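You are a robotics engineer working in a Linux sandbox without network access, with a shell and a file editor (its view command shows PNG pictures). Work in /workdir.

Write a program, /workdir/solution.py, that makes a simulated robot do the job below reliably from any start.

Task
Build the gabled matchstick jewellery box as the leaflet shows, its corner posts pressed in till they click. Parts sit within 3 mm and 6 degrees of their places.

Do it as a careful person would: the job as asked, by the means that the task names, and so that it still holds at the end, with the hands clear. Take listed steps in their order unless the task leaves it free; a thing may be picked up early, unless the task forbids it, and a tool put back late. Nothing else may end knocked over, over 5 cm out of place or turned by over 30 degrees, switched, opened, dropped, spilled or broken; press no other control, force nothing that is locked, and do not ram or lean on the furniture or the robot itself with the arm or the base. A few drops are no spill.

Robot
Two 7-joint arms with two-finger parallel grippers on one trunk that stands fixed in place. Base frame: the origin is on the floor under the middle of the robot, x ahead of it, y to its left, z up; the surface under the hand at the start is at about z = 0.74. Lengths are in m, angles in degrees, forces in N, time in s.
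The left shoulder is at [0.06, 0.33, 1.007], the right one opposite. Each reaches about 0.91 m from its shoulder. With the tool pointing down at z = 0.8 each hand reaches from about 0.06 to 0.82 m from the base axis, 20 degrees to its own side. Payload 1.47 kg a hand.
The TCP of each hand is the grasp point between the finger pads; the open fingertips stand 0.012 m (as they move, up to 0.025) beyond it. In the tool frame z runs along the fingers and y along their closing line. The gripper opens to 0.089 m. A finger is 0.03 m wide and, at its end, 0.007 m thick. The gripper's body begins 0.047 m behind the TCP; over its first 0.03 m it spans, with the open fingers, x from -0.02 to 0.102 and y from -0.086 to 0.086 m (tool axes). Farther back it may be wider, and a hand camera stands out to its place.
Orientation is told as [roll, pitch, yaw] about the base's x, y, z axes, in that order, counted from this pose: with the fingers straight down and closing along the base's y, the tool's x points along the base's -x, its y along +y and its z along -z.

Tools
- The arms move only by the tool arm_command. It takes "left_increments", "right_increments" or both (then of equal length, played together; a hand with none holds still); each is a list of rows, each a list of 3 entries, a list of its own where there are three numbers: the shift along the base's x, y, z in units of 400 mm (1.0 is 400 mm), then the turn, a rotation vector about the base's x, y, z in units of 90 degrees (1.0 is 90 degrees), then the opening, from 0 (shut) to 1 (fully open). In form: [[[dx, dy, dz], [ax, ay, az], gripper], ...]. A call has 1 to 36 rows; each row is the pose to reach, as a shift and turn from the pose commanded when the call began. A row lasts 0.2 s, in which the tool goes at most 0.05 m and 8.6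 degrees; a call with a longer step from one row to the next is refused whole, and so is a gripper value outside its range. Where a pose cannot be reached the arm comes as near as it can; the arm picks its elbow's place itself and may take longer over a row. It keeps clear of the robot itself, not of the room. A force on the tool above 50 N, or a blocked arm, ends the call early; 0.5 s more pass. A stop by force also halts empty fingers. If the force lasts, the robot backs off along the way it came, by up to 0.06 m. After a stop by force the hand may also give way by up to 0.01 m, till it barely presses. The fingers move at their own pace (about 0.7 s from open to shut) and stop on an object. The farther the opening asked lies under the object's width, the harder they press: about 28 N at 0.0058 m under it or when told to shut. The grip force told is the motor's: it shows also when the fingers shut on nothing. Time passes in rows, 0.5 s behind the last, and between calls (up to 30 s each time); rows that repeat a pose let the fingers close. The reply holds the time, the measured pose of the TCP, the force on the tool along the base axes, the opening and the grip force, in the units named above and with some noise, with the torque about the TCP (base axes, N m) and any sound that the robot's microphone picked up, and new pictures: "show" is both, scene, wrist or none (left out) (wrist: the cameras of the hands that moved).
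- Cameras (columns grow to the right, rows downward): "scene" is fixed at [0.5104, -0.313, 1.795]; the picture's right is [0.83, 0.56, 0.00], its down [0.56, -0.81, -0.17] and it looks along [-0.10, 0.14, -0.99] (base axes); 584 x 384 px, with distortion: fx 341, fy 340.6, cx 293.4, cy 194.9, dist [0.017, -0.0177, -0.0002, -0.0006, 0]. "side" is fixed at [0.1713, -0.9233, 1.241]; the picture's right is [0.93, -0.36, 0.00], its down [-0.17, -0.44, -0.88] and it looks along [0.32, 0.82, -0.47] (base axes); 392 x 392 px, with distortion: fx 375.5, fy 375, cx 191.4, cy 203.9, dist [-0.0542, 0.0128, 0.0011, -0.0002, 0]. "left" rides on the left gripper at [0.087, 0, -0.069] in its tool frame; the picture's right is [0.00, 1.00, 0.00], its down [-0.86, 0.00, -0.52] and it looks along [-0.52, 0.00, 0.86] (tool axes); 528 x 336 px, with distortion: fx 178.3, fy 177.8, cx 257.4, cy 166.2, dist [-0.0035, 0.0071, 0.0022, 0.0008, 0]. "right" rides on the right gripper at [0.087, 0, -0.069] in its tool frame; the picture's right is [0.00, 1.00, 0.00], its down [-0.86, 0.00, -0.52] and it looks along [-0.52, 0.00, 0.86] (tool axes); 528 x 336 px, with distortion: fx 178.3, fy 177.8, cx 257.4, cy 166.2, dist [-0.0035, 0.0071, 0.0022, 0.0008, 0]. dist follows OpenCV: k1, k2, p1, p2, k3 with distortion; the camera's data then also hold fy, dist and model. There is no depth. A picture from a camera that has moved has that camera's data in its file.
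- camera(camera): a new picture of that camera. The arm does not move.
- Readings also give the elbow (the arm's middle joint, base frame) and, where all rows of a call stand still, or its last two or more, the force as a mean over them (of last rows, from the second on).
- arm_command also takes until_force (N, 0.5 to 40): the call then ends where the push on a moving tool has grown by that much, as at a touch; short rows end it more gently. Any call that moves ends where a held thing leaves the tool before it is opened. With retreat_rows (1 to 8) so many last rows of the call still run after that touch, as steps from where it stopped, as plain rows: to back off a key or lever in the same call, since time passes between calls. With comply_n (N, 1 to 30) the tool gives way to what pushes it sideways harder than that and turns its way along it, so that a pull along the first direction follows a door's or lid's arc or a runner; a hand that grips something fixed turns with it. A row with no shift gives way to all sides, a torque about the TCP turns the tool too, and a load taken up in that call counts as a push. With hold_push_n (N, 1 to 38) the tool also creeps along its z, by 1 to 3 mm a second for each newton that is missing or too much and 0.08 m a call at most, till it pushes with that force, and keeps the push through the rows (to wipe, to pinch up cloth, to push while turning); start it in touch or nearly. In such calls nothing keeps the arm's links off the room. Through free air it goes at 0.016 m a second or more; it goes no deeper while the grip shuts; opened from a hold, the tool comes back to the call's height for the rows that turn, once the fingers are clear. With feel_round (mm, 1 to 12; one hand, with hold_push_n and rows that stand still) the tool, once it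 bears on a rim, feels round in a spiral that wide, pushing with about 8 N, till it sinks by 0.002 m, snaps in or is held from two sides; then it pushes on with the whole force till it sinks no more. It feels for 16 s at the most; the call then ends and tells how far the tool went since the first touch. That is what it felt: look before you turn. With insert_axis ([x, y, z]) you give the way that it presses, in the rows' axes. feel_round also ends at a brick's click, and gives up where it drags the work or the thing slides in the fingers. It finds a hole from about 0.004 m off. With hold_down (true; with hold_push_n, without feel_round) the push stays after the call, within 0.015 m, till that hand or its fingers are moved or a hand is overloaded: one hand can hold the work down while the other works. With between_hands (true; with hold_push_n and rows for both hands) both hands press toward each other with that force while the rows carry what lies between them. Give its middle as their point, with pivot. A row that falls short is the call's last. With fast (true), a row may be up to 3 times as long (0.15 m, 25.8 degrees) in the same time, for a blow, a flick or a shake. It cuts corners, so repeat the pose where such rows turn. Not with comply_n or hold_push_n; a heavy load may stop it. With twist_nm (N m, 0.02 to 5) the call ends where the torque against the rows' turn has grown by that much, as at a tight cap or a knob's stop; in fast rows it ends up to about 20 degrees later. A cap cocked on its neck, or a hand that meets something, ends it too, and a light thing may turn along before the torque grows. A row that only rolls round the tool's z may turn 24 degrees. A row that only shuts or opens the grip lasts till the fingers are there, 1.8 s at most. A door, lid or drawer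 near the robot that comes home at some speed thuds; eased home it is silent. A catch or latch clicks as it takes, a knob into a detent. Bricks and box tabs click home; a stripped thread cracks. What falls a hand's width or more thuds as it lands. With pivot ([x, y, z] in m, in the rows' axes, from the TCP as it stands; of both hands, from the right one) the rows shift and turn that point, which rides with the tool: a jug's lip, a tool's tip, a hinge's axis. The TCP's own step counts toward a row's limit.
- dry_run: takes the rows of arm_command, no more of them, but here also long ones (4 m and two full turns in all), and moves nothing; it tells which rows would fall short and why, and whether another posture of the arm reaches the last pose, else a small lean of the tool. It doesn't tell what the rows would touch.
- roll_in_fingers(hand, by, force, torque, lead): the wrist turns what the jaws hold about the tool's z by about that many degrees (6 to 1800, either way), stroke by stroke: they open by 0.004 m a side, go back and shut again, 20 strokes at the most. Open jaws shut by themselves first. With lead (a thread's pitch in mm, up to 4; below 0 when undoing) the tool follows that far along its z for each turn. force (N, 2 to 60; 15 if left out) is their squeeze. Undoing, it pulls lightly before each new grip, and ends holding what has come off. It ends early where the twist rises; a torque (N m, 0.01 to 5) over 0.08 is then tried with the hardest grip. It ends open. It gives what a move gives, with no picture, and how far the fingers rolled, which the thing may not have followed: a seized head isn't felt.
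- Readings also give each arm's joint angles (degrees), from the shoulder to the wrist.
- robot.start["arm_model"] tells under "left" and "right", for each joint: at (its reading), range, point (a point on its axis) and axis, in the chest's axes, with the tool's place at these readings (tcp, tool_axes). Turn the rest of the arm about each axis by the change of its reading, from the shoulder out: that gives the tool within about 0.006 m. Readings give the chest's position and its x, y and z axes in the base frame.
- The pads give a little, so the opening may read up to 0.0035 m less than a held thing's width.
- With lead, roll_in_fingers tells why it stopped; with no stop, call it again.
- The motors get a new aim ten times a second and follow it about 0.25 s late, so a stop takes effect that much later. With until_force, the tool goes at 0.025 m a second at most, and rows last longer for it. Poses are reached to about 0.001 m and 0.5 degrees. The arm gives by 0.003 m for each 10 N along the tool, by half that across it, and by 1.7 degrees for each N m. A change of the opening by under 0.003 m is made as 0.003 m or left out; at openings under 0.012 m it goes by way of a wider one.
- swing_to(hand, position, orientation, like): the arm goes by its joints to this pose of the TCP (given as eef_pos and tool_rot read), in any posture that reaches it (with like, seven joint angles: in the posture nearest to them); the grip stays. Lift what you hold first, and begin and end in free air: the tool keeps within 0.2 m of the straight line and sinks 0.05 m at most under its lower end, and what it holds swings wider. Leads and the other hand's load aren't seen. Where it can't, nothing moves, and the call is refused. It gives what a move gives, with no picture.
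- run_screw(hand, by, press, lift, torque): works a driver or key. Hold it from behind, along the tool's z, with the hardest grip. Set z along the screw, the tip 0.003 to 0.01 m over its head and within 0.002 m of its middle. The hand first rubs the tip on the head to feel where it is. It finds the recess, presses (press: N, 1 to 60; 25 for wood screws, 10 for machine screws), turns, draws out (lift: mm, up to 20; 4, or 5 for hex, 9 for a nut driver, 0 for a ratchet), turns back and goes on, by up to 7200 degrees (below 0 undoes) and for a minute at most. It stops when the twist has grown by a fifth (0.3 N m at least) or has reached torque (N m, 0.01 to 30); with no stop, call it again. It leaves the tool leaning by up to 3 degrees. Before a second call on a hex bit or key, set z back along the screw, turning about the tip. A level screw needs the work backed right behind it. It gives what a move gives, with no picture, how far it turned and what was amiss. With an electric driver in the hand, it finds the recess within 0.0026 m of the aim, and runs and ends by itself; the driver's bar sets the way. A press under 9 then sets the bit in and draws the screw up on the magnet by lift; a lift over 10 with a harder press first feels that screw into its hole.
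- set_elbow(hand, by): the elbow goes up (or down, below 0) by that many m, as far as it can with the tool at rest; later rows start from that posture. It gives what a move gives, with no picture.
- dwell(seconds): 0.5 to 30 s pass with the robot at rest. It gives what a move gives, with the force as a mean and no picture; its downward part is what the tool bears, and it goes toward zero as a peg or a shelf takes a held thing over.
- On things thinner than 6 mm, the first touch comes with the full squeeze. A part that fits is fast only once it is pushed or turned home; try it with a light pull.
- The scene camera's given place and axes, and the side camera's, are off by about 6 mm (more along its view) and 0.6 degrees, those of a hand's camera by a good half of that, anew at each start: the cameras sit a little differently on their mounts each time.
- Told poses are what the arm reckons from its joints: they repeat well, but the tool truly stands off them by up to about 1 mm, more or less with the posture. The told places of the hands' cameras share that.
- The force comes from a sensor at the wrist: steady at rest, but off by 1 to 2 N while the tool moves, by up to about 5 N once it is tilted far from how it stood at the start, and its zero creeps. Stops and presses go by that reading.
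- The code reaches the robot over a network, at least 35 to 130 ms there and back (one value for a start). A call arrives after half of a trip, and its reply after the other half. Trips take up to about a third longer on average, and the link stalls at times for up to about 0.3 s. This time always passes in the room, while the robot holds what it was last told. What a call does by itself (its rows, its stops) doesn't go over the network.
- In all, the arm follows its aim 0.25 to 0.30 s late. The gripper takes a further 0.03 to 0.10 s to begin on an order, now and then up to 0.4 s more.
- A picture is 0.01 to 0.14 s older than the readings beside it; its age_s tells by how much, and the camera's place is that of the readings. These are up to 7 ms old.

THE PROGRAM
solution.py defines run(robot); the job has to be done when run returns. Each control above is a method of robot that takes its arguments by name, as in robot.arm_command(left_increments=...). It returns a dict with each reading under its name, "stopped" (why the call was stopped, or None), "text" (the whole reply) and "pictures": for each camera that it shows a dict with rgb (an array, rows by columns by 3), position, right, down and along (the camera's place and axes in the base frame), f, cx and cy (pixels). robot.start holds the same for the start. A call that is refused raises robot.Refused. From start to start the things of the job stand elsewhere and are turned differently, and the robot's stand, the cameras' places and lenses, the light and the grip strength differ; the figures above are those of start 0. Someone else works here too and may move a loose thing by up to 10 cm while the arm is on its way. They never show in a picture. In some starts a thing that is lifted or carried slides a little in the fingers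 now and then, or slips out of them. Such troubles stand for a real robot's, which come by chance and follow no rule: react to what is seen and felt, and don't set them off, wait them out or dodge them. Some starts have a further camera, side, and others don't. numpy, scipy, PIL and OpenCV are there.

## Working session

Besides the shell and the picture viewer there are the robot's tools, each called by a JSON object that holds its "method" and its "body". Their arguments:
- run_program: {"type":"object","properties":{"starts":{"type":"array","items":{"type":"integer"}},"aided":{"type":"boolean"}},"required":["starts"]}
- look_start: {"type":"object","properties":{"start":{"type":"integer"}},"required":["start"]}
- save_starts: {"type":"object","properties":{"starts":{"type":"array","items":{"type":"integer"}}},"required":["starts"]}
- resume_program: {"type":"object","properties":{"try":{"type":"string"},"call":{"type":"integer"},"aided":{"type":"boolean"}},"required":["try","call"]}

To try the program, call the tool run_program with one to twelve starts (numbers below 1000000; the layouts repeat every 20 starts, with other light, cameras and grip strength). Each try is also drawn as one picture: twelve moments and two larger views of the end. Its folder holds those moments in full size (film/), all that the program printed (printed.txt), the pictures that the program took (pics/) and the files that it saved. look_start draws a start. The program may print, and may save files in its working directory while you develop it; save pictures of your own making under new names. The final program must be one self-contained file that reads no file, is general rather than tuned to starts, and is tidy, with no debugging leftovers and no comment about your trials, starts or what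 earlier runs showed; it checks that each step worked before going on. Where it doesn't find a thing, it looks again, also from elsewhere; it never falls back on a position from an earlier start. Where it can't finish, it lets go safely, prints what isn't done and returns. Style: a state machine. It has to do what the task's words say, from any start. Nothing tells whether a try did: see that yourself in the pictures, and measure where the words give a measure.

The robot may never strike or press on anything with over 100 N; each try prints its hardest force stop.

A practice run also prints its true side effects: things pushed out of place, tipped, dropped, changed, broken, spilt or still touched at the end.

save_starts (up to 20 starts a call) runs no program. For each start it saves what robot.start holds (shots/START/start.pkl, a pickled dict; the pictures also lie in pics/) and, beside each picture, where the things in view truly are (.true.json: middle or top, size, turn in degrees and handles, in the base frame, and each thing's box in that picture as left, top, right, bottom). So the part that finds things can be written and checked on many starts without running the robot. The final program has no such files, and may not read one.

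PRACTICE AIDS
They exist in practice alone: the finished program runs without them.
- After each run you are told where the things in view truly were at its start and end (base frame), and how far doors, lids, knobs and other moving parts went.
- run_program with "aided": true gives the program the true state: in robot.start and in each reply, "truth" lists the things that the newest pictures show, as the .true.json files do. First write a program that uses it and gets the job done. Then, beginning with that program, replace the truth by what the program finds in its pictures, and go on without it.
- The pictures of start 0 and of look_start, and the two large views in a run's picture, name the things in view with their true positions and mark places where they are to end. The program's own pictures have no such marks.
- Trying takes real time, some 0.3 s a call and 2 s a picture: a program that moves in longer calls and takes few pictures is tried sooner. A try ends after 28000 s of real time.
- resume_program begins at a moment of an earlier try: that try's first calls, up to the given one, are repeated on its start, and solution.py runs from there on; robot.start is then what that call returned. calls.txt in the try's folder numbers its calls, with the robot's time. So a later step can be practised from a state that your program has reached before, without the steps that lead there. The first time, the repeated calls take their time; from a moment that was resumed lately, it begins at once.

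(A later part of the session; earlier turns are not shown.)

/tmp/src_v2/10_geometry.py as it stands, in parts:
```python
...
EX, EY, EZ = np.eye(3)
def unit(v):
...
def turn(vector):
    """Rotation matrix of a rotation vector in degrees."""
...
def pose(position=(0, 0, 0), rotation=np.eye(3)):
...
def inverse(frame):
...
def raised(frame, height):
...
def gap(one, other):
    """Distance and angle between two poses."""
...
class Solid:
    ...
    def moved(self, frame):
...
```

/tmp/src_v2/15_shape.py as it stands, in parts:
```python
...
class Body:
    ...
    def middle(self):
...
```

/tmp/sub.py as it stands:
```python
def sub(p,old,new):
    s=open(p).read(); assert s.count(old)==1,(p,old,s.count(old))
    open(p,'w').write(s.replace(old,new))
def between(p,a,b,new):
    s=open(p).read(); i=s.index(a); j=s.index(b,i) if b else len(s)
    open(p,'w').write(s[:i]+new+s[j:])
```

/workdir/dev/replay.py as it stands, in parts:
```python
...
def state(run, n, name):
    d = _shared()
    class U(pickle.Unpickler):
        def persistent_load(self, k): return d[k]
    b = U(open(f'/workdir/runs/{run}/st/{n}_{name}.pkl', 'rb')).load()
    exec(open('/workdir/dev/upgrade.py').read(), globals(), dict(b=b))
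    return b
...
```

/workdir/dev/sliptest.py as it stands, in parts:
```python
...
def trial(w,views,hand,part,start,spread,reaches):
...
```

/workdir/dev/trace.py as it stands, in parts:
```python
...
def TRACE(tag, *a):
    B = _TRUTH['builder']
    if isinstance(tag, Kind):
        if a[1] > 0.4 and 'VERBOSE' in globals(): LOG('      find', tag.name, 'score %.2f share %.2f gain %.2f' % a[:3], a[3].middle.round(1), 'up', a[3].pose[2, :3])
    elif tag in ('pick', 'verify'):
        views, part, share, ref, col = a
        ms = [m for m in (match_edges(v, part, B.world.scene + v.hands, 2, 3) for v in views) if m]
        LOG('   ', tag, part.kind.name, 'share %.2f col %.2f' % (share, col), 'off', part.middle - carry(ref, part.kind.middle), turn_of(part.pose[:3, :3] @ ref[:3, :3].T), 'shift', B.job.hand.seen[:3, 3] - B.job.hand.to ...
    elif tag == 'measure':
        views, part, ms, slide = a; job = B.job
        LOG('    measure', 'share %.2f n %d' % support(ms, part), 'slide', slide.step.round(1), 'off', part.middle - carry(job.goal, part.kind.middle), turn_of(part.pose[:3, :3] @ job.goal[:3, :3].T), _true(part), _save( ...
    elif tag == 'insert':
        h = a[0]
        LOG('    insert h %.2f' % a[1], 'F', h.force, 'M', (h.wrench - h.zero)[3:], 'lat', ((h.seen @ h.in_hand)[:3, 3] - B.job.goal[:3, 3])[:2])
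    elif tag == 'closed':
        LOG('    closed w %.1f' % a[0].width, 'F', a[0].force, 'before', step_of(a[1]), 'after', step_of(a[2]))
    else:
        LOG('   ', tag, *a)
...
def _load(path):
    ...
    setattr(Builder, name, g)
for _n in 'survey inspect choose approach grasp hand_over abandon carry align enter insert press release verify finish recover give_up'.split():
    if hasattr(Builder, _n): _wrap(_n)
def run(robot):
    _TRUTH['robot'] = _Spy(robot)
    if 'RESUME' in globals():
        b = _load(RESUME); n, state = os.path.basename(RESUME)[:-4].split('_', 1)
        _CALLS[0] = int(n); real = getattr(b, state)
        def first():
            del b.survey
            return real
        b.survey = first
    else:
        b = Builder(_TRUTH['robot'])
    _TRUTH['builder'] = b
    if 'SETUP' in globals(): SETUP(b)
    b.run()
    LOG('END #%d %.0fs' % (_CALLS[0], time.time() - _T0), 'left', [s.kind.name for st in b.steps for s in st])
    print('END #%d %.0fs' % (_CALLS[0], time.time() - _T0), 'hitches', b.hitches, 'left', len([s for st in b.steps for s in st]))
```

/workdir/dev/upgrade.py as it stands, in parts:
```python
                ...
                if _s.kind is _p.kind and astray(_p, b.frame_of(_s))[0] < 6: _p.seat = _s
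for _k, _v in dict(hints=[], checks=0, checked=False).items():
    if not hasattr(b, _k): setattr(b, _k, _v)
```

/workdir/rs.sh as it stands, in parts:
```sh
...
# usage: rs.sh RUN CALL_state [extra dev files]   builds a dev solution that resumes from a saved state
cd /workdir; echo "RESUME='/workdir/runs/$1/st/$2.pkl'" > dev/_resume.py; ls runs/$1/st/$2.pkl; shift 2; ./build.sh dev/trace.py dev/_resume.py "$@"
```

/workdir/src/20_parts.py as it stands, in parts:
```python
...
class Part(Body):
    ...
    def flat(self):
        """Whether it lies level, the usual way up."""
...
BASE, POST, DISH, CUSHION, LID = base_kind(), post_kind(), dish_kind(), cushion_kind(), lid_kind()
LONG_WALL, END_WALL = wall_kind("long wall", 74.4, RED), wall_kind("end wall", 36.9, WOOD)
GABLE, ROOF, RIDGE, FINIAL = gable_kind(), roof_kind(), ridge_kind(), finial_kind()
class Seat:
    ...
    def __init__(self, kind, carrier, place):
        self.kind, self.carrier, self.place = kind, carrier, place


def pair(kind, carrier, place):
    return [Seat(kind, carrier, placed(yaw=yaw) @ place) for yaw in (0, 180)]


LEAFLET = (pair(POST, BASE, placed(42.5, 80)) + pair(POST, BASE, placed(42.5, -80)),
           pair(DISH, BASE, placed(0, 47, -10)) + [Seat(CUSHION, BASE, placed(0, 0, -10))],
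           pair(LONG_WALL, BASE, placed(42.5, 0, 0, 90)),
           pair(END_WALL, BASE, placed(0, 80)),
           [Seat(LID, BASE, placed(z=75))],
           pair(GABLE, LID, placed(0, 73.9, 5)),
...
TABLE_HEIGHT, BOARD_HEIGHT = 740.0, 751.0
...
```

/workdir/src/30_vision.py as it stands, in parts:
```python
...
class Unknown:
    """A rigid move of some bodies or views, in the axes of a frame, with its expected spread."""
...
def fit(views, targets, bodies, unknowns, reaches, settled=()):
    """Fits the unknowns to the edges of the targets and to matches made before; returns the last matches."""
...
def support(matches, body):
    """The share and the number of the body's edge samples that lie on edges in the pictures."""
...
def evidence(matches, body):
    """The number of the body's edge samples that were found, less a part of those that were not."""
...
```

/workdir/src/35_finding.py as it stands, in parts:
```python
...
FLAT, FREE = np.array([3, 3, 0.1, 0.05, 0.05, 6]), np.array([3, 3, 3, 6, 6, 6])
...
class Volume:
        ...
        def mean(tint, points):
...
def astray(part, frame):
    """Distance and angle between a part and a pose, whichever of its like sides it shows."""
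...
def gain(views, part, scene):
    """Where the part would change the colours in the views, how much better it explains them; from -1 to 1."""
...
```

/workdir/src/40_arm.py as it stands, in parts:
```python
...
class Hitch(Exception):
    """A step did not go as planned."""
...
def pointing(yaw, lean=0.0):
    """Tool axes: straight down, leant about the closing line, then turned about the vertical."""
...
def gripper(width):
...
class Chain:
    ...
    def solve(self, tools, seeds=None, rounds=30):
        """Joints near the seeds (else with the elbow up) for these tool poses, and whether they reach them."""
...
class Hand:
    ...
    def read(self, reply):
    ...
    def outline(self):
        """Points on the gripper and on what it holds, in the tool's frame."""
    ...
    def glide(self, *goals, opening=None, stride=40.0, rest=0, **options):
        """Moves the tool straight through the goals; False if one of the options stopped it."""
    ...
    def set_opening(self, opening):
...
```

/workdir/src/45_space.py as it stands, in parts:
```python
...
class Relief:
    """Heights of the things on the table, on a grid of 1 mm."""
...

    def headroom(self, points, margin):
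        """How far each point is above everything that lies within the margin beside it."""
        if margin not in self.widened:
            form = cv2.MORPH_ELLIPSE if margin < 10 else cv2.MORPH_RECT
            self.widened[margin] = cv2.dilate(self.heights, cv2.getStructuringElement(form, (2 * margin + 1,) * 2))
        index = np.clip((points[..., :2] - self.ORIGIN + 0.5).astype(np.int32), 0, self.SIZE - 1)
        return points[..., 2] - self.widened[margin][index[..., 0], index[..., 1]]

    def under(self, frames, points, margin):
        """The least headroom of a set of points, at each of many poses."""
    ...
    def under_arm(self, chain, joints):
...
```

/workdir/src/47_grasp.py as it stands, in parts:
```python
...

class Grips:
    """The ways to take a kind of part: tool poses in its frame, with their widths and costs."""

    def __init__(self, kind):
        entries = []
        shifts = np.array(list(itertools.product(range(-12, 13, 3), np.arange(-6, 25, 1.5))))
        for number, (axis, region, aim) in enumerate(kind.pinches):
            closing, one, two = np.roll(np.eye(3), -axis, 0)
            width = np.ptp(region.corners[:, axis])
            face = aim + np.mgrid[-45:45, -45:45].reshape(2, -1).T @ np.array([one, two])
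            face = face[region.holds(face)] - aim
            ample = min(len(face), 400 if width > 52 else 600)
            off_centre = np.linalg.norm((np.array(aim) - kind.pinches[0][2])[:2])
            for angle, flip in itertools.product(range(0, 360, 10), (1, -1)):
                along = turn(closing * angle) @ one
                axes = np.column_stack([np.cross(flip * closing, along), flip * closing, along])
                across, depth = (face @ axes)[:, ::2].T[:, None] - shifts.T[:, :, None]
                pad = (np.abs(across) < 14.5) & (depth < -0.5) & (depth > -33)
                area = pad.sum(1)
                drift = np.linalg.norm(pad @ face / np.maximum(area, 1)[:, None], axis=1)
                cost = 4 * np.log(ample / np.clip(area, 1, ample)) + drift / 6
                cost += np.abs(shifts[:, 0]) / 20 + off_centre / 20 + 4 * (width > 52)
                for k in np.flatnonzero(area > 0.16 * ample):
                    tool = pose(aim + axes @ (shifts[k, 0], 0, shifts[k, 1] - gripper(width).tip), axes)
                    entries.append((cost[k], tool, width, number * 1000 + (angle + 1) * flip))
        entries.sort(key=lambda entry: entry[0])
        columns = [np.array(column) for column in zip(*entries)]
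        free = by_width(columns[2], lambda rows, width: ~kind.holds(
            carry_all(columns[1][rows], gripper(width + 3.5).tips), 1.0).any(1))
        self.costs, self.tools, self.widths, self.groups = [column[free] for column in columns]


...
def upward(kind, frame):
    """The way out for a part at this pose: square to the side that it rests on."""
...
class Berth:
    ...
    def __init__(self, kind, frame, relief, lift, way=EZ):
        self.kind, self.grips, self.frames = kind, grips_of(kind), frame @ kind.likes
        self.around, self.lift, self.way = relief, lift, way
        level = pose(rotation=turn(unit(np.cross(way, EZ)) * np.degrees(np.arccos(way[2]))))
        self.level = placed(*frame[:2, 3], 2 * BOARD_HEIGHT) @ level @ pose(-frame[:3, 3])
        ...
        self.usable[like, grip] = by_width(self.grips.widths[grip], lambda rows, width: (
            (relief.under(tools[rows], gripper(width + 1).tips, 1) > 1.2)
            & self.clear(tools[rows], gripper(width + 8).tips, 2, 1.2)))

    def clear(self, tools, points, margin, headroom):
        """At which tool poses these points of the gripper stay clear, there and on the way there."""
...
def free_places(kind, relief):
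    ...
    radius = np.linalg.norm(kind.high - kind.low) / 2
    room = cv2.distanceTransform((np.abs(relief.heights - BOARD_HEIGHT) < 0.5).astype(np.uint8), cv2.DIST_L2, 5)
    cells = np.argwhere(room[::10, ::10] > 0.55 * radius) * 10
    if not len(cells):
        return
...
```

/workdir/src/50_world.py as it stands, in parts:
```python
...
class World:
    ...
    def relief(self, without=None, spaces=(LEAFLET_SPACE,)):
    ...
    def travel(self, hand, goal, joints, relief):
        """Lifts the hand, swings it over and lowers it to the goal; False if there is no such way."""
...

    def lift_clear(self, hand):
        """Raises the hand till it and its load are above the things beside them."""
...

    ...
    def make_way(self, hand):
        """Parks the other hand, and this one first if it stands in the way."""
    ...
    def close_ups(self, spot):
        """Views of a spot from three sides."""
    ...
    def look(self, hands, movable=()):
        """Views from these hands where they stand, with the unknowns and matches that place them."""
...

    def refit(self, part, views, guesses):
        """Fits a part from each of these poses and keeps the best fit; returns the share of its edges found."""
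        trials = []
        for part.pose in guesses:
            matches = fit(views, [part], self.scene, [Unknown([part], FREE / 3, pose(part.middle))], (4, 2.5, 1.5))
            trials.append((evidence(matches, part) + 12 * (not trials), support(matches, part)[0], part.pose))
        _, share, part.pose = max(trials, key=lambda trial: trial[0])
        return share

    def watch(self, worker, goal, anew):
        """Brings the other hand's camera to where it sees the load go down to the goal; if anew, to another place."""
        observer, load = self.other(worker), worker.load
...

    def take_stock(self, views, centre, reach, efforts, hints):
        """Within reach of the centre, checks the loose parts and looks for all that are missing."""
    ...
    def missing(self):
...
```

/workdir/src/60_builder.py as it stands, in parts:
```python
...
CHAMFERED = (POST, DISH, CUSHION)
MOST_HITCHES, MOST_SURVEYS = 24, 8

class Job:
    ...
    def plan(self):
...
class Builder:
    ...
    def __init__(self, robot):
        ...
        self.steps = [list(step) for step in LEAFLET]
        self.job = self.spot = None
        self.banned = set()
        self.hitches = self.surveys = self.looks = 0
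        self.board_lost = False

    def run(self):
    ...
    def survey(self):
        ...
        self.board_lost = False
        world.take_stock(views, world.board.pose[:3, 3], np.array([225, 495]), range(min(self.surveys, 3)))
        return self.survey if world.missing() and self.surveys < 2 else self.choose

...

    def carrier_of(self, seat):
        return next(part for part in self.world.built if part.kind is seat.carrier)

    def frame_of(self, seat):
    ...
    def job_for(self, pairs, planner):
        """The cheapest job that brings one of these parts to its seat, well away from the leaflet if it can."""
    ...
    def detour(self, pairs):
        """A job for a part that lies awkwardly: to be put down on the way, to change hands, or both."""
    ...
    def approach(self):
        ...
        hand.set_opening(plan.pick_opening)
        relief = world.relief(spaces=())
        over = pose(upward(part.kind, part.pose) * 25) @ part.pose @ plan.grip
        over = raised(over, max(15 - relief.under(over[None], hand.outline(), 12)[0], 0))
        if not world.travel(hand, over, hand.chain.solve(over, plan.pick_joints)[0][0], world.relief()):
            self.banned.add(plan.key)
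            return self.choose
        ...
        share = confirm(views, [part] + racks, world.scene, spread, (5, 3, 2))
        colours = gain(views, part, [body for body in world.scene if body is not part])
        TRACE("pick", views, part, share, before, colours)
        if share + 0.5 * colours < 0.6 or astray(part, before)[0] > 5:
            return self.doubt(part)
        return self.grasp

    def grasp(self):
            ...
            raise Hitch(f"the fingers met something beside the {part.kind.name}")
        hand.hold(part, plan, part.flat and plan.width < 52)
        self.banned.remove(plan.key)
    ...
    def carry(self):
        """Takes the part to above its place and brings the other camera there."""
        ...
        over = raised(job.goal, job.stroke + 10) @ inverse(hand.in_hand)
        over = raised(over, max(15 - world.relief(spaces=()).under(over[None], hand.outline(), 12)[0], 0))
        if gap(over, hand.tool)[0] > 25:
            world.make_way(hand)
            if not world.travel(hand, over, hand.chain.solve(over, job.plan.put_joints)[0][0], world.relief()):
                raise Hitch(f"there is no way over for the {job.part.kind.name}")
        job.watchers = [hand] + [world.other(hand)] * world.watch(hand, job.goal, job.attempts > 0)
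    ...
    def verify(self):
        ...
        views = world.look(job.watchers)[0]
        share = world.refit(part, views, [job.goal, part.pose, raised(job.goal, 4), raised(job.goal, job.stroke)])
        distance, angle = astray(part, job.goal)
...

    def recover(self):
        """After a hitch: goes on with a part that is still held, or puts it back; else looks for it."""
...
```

View /workdir/v/a.png

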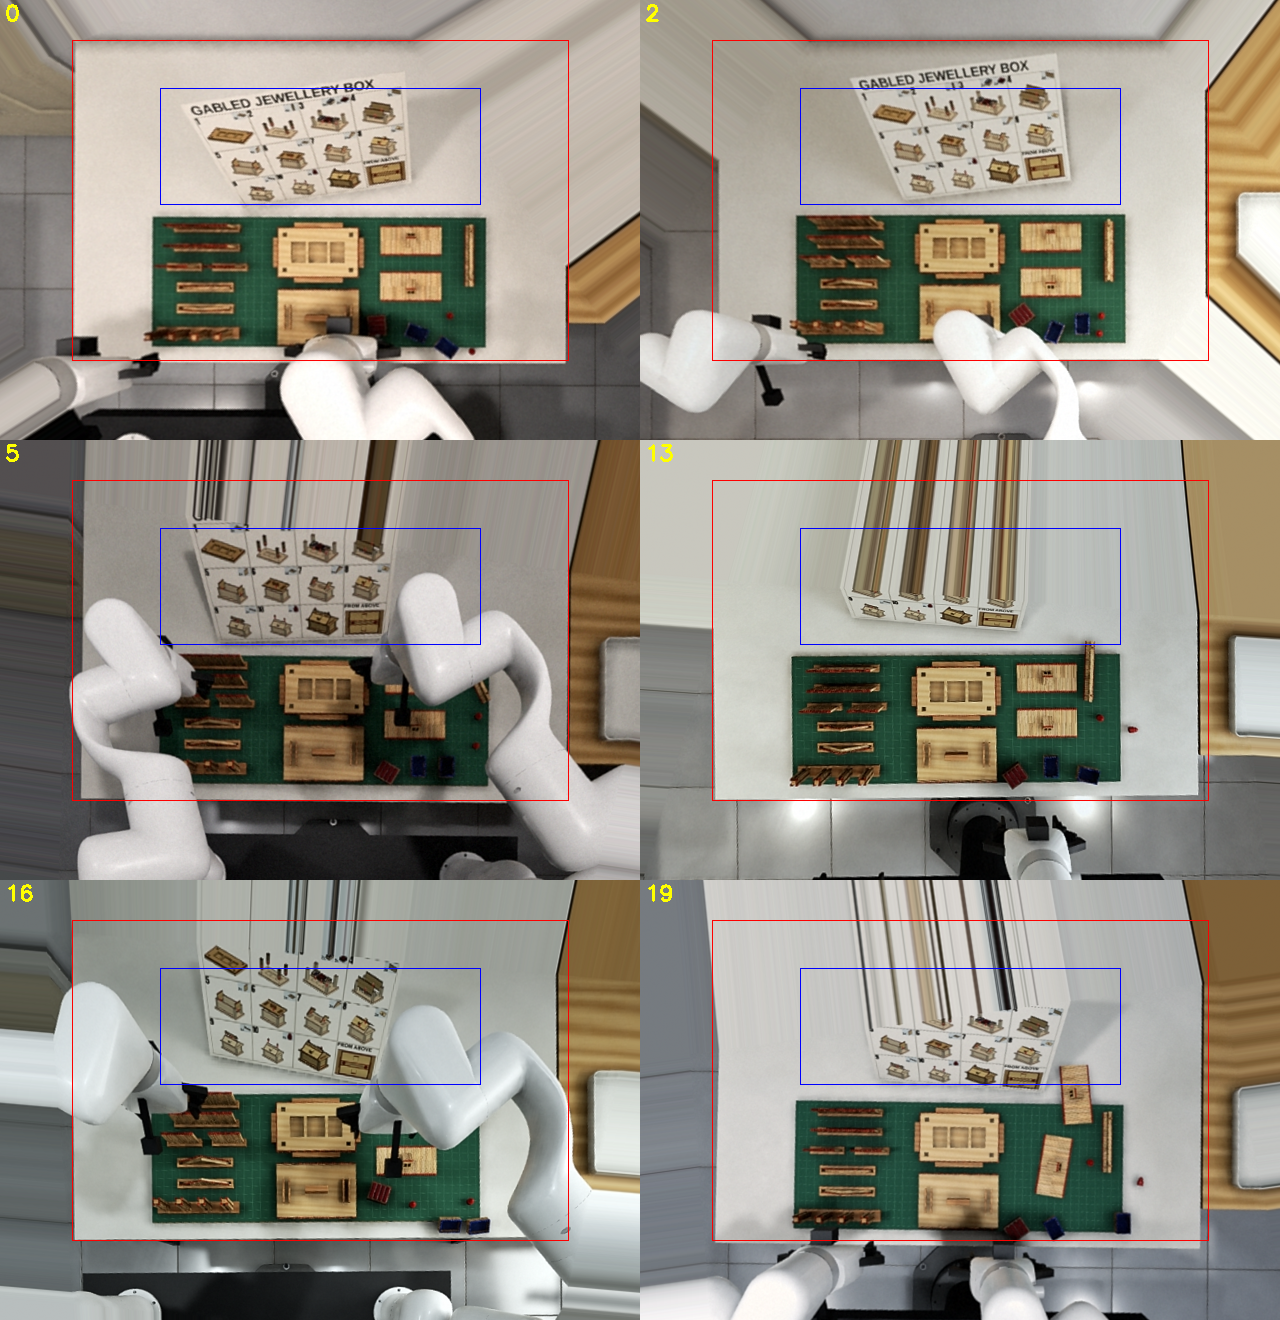

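```bash
cd /workdir && cat > src/48_shove.py <<'E'


# --------------------------------------------------------------------------
# Pushing a part that cannot be gripped where it lies.
# --------------------------------------------------------------------------

PUSHERS = [turn(lean) @ pointing(yaw) for lean in (EY * 0, EY * -20, EX * 20, EX * -20, EY * 20, EY * -40)
           for yaw in (90, 270, 0, 180)]


def freer_places(hands, part, relief, board):
    """Level shifts along which the part runs free and stays on the table; those that end best come first."""
    def outside(points):
        return np.maximum(np.abs(carry(inverse(board.pose), points)[:, :2]) - (180, 570), 0).max()

    def sunk(points):
        return np.mean(relief.headroom(points, 0) < -2.5)

    core = carry(part.pose, part.kind.core)
    flats = [relief.room(np.abs(relief.heights - level) < 0.5) for level in (TABLE_HEIGHT, BOARD_HEIGHT)]
    open_air = relief.room(relief.heights < BOARD_HEIGHT + 35)
    options = []
    for heading in range(0, 360, 15):
        for shift in np.outer(range(15, 230, 15), turn(EZ * heading) @ EX):
            points = core + shift
            if sunk(points) > sunk(core) + 0.02 or outside(points) > outside(core) + 3:
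                break
            cells = relief.cells(points)
            reach = min(np.linalg.norm((part.middle + shift - hand.chain.shoulder)[:2]) for hand in hands)
            merit = 2 * max(np.mean(np.minimum(flat[cells] / 15, 1)) for flat in flats)
            merit += min(open_air[cells].min() / 80, 1) - max(reach - 580, 0) / 80 - np.linalg.norm(shift) / 400
            options.append((merit, shift))
    return [shift for _, shift in sorted(options, key=lambda option: -option[0])]


def shoves(hands, part, relief, board):
    """Ways to push the part to a freer place with shut fingers: hand, tool poses at both ends, joints, shift."""
    shut, skin, with_part = gripper(0), carry(part.pose, part.kind.skin), Relief([part], relief)
    for shift in freer_places(hands, part, relief, board)[:60]:
        way = unit(shift)
        heading = np.column_stack([way, np.cross(EZ, way), EZ])
        ahead, aside, _ = ((skin - part.middle) @ heading).T
        rear = ahead[np.abs(aside) < 10].min(initial=0)
        flank = skin[(np.abs(aside) < 10) & (ahead < rear + 8), 2].max(initial=0)
        for pusher, back in itertools.product(PUSHERS, (13, 23)):
            axes = heading @ pusher
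            tips = shut.tips @ axes.T
            start = part.middle + way * (rear - back) - axes[:, 2] * shut.tip
            path = np.array([pose(start + way * s, axes) for s in np.linspace(0, back - 8 + way @ shift, 25)])
            path[:, 2, 3] += max(1.5 - relief.under(path, shut.fingers, 2).min(), 4 - relief.under(path, shut.bulk, 6).min())
            if (path[0, 2, 3] + tips[:, 2].min() > flank - 2.5
                    or with_part.under(path[:1], np.vstack([shut.fingers, shut.bulk]), 1)[0] < 0.5):
                continue
            for hand in sorted(hands, key=lambda h: np.linalg.norm(start - h.chain.shoulder)):
                first, reached = hand.chain.solve(path[0])
                joints, good = hand.chain.solve(np.r_[path[::6], [raised(path[0], 60), raised(path[-1], 60)]], first)
                if (reached[0] and good.all() and hand.chain.room(joints).min() > 5
                        and relief.under_arm(hand.chain, joints).min() > 0):
                    yield hand, path[0], path[-1], first[0], shift
E
python - <<'E'
exec(open('/tmp/sub.py').read())
P='src/45_space.py'
sub(P,'''        index = np.clip((points[..., :2] - self.ORIGIN + 0.5).astype(np.int32), 0, self.SIZE - 1)
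        return points[..., 2] - self.widened[margin][index[..., 0], index[..., 1]]
''','''        return points[..., 2] - self.widened[margin][self.cells(points)]
''')
sub(P,'''    def headroom(self''','''    def cells(self, points):
        index = np.clip((points[..., :2] - self.ORIGIN + 0.5).astype(np.int32), 0, self.SIZE - 1)
        return index[..., 0], index[..., 1]

    @staticmethod
    def room(free):
        """For each cell, how far it is to one that is not free."""
        return cv2.distanceTransform(free.astype(np.uint8), cv2.DIST_L2, 5)

    def headroom(self''')
P='src/47_grasp.py'
sub(P,"room = cv2.distanceTransform((np.abs(relief.heights - BOARD_HEIGHT) < 0.5).astype(np.uint8), cv2.DIST_L2, 5)","room = relief.room(np.abs(relief.heights - BOARD_HEIGHT) < 0.5)")
sub(P,'''        shifts = np.array(list(itertools.product(range(-12, 13, 3), np.arange(-6, 25, 1.5))))
''','')
sub(P,'''            face = aim + np.mgrid''','''            depths = np.arange(-3, 12, 0.75) if width > BROAD else np.arange(-6, 25, 1.5)
            shifts = np.array(list(itertools.product(range(-12, 13, 3), depths)))
            face = aim + np.mgrid''')
sub(P,"400 if width > 52 else 600","350 if width > BROAD else 600")
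sub(P,"4 * (width > 52)","4 * (width > BROAD)")
sub(P,'''class Grips:''','''BROAD = 52


class Grips:''')
sub(P,'''(relief.under(tools[rows], gripper(width + 1).tips, 1) > 1.2)''','''(relief.under(tools[rows], gripper(width + 1).tips, 1) > (0 if width > BROAD else 1.2))''')
P='src/60_builder.py'
sub(P,"plan.width < 52","plan.width < BROAD")
sub(P,'''        self.job = self.spot = None
        self.banned = set()
        self.hitches = self.surveys = self.looks = 0
        self.board_lost = False
''','''        self.job = self.spot = self.stuck = None
        self.banned, self.hints = set(), []
        self.hitches = self.surveys = self.looks = 0
        self.board_lost = self.checked = False
''')
between(P,"        world.take_stock(views, world.board.pose[:3, 3]","    def carrier_of(",'''        world.take_stock(views, world.board.pose[:3, 3], np.array([225, 530]), range(min(self.surveys, 3)), self.likely())
        return self.survey if world.missing() and self.surveys < 2 else self.choose

    def inspect(self):
        """Looks closely round a spot for the parts that are missing, and whether those on the lid have moved."""
        world = self.world
        self.looks += 1
        if self.looks > MOST_LOOKS:
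            return self.give_up
        views = world.close_ups(self.spot)
        for _ in range(2 if views else 0):
            world.take_stock(views, self.spot, np.array([135, 135]), (1, 2), self.likely())
            if not self.unseat(views):
                break
        return self.survey if world.missing() else self.choose

    def likely(self):
        """Where missing parts are looked for first: where they last were, and in the seats that are next."""
        seats = self.next_seats() if self.world.built else []
        return self.hints + [Part(seat.kind, self.frame_of(seat)) for seat in seats]

    def next_seats(self):
        return next((step for step in self.steps if step), [])

    def unseat(self, views):
        """Takes the first step whose part on the lid has left its seat as undone, and all later ones."""
        world = self.world
        for part in world.built[1:]:
            if part.seat.carrier is BASE or np.linalg.norm((part.middle - self.spot)[:2]) > 135:
                continue
            before = part.pose
            share, count = world.refit(part, views, [before])
            if count > 15 and (share < 0.35 or not self.sits(part, part.seat, 3)):
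                print(f"The {part.kind.name} has left its place.")
                undone = [other for other in world.built[1:] if other is part or other.seat.step > part.seat.step]
                for other in undone:
                    world.built.remove(other)
                    self.steps[other.seat.step].append(other.seat)
                self.hints = self.hints + undone
                return True
            part.pose = before
        return False

    def sits(self, part, seat, tolerance):
        distance, angle = astray(part, self.frame_of(seat))
        return distance < tolerance and angle < 2 * tolerance

    def accept(self, part, seat):
        """Counts a part as built in."""
        if seat.carrier is BASE and part.kind is not LID:
            part.pose = self.frame_of(seat)
        else:
            part.pose = min(part.pose @ part.kind.likes, key=lambda frame: gap(frame, self.frame_of(seat))[1])
        part.seat = seat
        self.world.loose.remove(part)
        self.world.built.append(part)
        self.steps[seat.step].remove(seat)
        self.banned.clear()
        self.job, self.hints = None, []
        return self.choose

    def choose(self):
        """Picks the next part, its seat, the hand and the grip."""
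        world, seats = self.world, self.next_seats()
        if not seats:
            return self.finish if self.checked else self.check
        parts = [part for part in world.loose if any(part.kind is seat.kind for seat in seats)]
        if not parts or not world.built:
            return self.survey
        for part, seat in itertools.product(parts, seats):
            if part.vague:
                return self.doubt(part)
            if part.kind is seat.kind and part.kind is not POST and self.sits(part, seat, 2.8):
                return self.accept(part, seat)
        seats = sorted(seats, key=lambda seat: (seat.kind is CUSHION, -self.frame_of(seat)[0, 3]))
        seats = [seat for seat in seats if any(part.kind is seat.kind for part in parts)]
        in_the_way = [part for part in parts if not part.flat or gap(part.pose, world.built[0].pose)[0] < 130]
        in_the_way.sort(key=lambda part: -part.middle[2])
        pairs = itertools.product(in_the_way[:1], seats) if in_the_way else itertools.product(parts, seats[:1])
        pairs = [(part, seat) for part, seat in pairs if part.kind is seat.kind]
        self.job = self.job_for(pairs, direct) or self.detour(pairs)
        if self.job is None:
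            self.stuck = pairs[0][0]
            return self.shove
        self.job.part.pose = self.job.plan.pick
        self.checked = False
        return self.approach

    def doubt(self, part):
        """Forgets where a part lies, so that it is looked for anew."""
        self.world.loose.remove(part)
        self.spot, self.job = part.middle, None
        self.hints = self.hints[-2:] + [part]
        return self.inspect

    def shove(self):
        """Pushes a part that cannot be gripped where it lies to where there is more room round it."""
        world, part = self.world, self.stuck
        self.banned.clear()
        ways = shoves(world.hands, part, world.relief(part, ()), world.board)
        for hand, start, end, joints, shift in itertools.islice(ways, 8):
            world.make_way(hand)
            hand.set_opening(0)
            if world.hover(hand, raised(start, 25), joints):
                TRACE("shove", hand.name, part.kind.name, part.middle, shift, start[:3, 2])
                world.look([hand])
                start, end = inverse(hand.shift) @ start, inverse(hand.shift) @ end
                if hand.glide(raised(start, 20), start, stride=4.5, rest=1, until_force=5):
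                    hand.glide(end, stride=4.5, until_force=6)
                    part.pose = pose(unit(shift) * max(np.linalg.norm(shift) - gap(hand.tool, end)[0], 0)) @ part.pose
                    hand.glide(pose(-4 * unit(shift)) @ hand.aim, stride=2)
                world.lift_clear(hand)
                break
        return self.doubt(part)

''')
sub(P,"MOST_HITCHES, MOST_SURVEYS = 24, 8","MOST_HITCHES, MOST_SURVEYS, MOST_LOOKS = 24, 8, 14")
sub(P,'''        relief = world.relief(spaces=())
        over = pose(upward(part.kind, part.pose) * 25) @ part.pose @ plan.grip
        over = raised(over, max(15 - relief.under(over[None], hand.outline(), 12)[0], 0))
        if not world.travel(hand, over, hand.chain.solve(over, plan.pick_joints)[0][0], world.relief()):
''','''        if not world.hover(hand, pose(upward(part.kind, part.pose) * 25) @ part.pose @ plan.grip, plan.pick_joints):
''')
sub(P,'''        colours = gain(views, part, [body for body in world.scene if body is not part])
        TRACE("pick", views, part, share, before, colours)
        if share + 0.5 * colours < 0.6 or astray(part, before)[0] > 5:
            return self.doubt(part)
        return self.grasp
''','''        colours = gain(views, part, world.scene)
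        TRACE("pick", views, part, share, before, colours)
        if share + 0.5 * colours > 0.65 and astray(part, before)[0] < 5:
            return self.grasp
        part.pose = before
        return self.grasp if self.looks > 1 and colours > -0.1 else self.doubt(part)
''')
sub(P,'''        over = raised(over, max(15 - world.relief(spaces=()).under(over[None], hand.outline(), 12)[0], 0))
        if gap(over, hand.tool)[0] > 25:
            world.make_way(hand)
            if not world.travel(hand, over, hand.chain.solve(over, job.plan.put_joints)[0][0], world.relief()):
''','''        if gap(world.cleared(hand, over), hand.tool)[0] > 25:
            world.make_way(hand)
            if not world.hover(hand, over, job.plan.put_joints):
''')
between(P,"        share = world.refit(part, views, [job.goal","    def recover(",'''        share, _ = world.refit(part, views, [job.goal, part.pose, raised(job.goal, 4), raised(job.goal, job.stroke)])
        TRACE("verify", views, part, share, job.goal, 0)
        if part.kind is not POST and (share < 0.3 or not self.sits(part, job.seat, 2.4)):
            raise Hitch(f"the {part.kind.name} does not sit in its place")
        self.looks = 0
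        return self.accept(part, job.seat)

    def check(self):
        """Looks the finished box over."""
        self.spot, self.checked = self.carrier_of(LEAFLET[-1][0]).middle, True
        return self.inspect

''')
P='src/50_world.py'
sub(P,'''    def lift_clear(self''','''    def cleared(self, hand, tool):
        """The tool pose, raised till the hand and its load are above the things beside them."""
        return raised(tool, max(15 - self.relief(spaces=()).under(tool[None], hand.outline(), 12)[0], 0))

    def hover(self, hand, tool, joints):
        """Goes to the tool pose, or as far above it as is clear, in a posture near these joints."""
        tool = self.cleared(hand, tool)
        return self.travel(hand, tool, hand.chain.solve(tool, joints)[0][0], self.relief())

    def lift_clear(self''')
between(P,"    def refit(","    def watch(",'''    def refit(self, part, views, guesses):
        """Fits a part from each of these poses and keeps the best; returns the share and number of its edge samples."""
        trials = []
        for part.pose in guesses:
            matches = fit(views, [part], self.scene, [Unknown([part], FREE / 3, pose(part.middle))], (4, 2.5, 1.5))
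            trials.append((evidence(matches, part) + 12 * (not trials), support(matches, part)[0],
                           sum(len(match["edge"]) for match in matches), part.pose))
        _, share, count, part.pose = max(trials, key=lambda trial: trial[0])
        return share, count

''')
P='src/20_parts.py'
sub(P,'''        self.kind, self.carrier, self.place = kind, carrier, place
''','''        self.kind, self.carrier, self.place = kind, carrier, place

    @property
    def step(self):
        return next(number for number, seats in enumerate(LEAFLET) if self in seats)
''')
P='dev/trace.py'
sub(P,"'survey inspect choose","'survey shove check inspect choose")
sub(P,"        b = _load(RESUME);","        b = _load(RESUME); exec(open('/workdir/dev/upgrade.py').read(), globals(), dict(b=b));")
sub(P,"'score %.2f share","'merit %.2f share")
sub('dev/upgrade.py',"hints=[], checks=0, checked=False","hints=[], stuck=None, checked=False")
E
cat > /tmp/b.py <<'E'
exec(open('/workdir/dev/replay.py').read())
def lean(t): return np.degrees(np.arccos(-t[2,2].clip(-1,1)))
for run,n,kind in (('019_start0',1014,RIDGE),('019_start5',423,LONG_WALL)):
    b=state(run,n,'choose'); w=b.world
    part=[p for p in w.loose if p.kind is kind][-1]
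    t=time.time(); r=b.choose(); print(r.__name__,'%.0fs'%(time.time()-t))
    if b.job: print([(p.hand.name,p.width,p.cost,lean(p.pick@p.grip)) for p in b.job.plans])
    t=time.time()
    for hand,s,e,j,shift in itertools.islice(shoves(w.hands,part,w.relief(part,()),w.board),4):
        print(hand.name,s[:3,3].round(),s[:3,2],s[:3,1],shift,'%.1fs'%(time.time()-t))
E
python /tmp/b.py
```

```text
shove 7s
right [ 471. -171.  781.] [ 0.33  0.09 -0.94] [-0.26  0.97  0.  ] [-23.29  86.93   0.  ] 4.7s
left [ 471. -171.  781.] [ 0.33  0.09 -0.94] [-0.26  0.97  0.  ] [-23.29  86.93   0.  ] 4.7s
right [ 471. -171.  781.] [ 0.33  0.09 -0.94] [-0.26  0.97  0.  ] [-19.41  72.44   0.  ] 4.9s
left [ 471. -171.  781.] [ 0.33  0.09 -0.94] [-0.26  0.97  0.  ] [-19.41  72.44   0.  ] 4.9s
shove 12s
left [606. 193. 777.] [ 0.  0. -1.] [-0. -1.  0.] [  0. 210.   0.] 0.1s
left [606. 193. 777.] [ 0.  0. -1.] [-1.  0.  0.] [  0. 210.   0.] 0.1s
left [606. 193. 777.] [ 0.  0. -1.] [ 1. -0.  0.] [  0. 210.   0.] 0.2s
left [606. 195. 784.] [ 0.    0.34 -0.94] [-0.   -0.94 -0.34] [  0. 210.   0.] 0.2s
```

```bash
cd /workdir && ls && wc -l src/*.py dev/*.py && cat build.sh rs.sh
```

```text
__pycache__
build.sh
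dev
pics
rs.sh
runs
shots
solution.py
src
start0
v
    10 src/00_head.py
   153 src/10_geometry.py
    57 src/15_shape.py
   173 src/20_parts.py
   240 src/30_vision.py
   242 src/35_finding.py
   287 src/40_arm.py
    95 src/45_space.py
   232 src/47_grasp.py
    59 src/48_shove.py
   341 src/50_world.py
   454 src/60_builder.py
    50 dev/15_shape_new.py
    36 dev/bench_measure.py
    30 dev/calib5.py
    23 dev/cam.py
    53 dev/core.py
    49 dev/dimfit.py
    29 dev/exp1.py
    11 dev/exp2.py
    47 dev/exp3.py
    46 dev/exp4.py
    34 dev/exp5.py
    46 dev/exp6.py
    19 dev/exp7.py
    11 dev/exp8.py
    29 dev/kin.py
    47 dev/lib0.py
    58 dev/models.py
    14 dev/mont.py
     1 dev/only_posts.py
    24 dev/plan2.py
    38 dev/plantest.py
    32 dev/replay.py
    23 dev/sliptest.py
    45 dev/surv.py
    14 dev/t1.py
    17 dev/t2.py
   119 dev/trace.py
    12 dev/upgrade.py
    13 dev/util.py
     9 dev/v5.py
  3322 total
#!/bin/bash
# usage: build.sh [extra dev files]
cd /workdir; cat src/*.py "$@" > solution.py; python -m py_compile solution.py && wc -l solution.py
#!/bin/bash
# usage: rs.sh RUN CALL_state [extra dev files]   builds a dev solution that resumes from a saved state
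cd /workdir; echo "RESUME='/workdir/runs/$1/st/$2.pkl'" > dev/_resume.py; ls runs/$1/st/$2.pkl; shift 2; ./build.sh dev/trace.py dev/_resume.py "$@"
```

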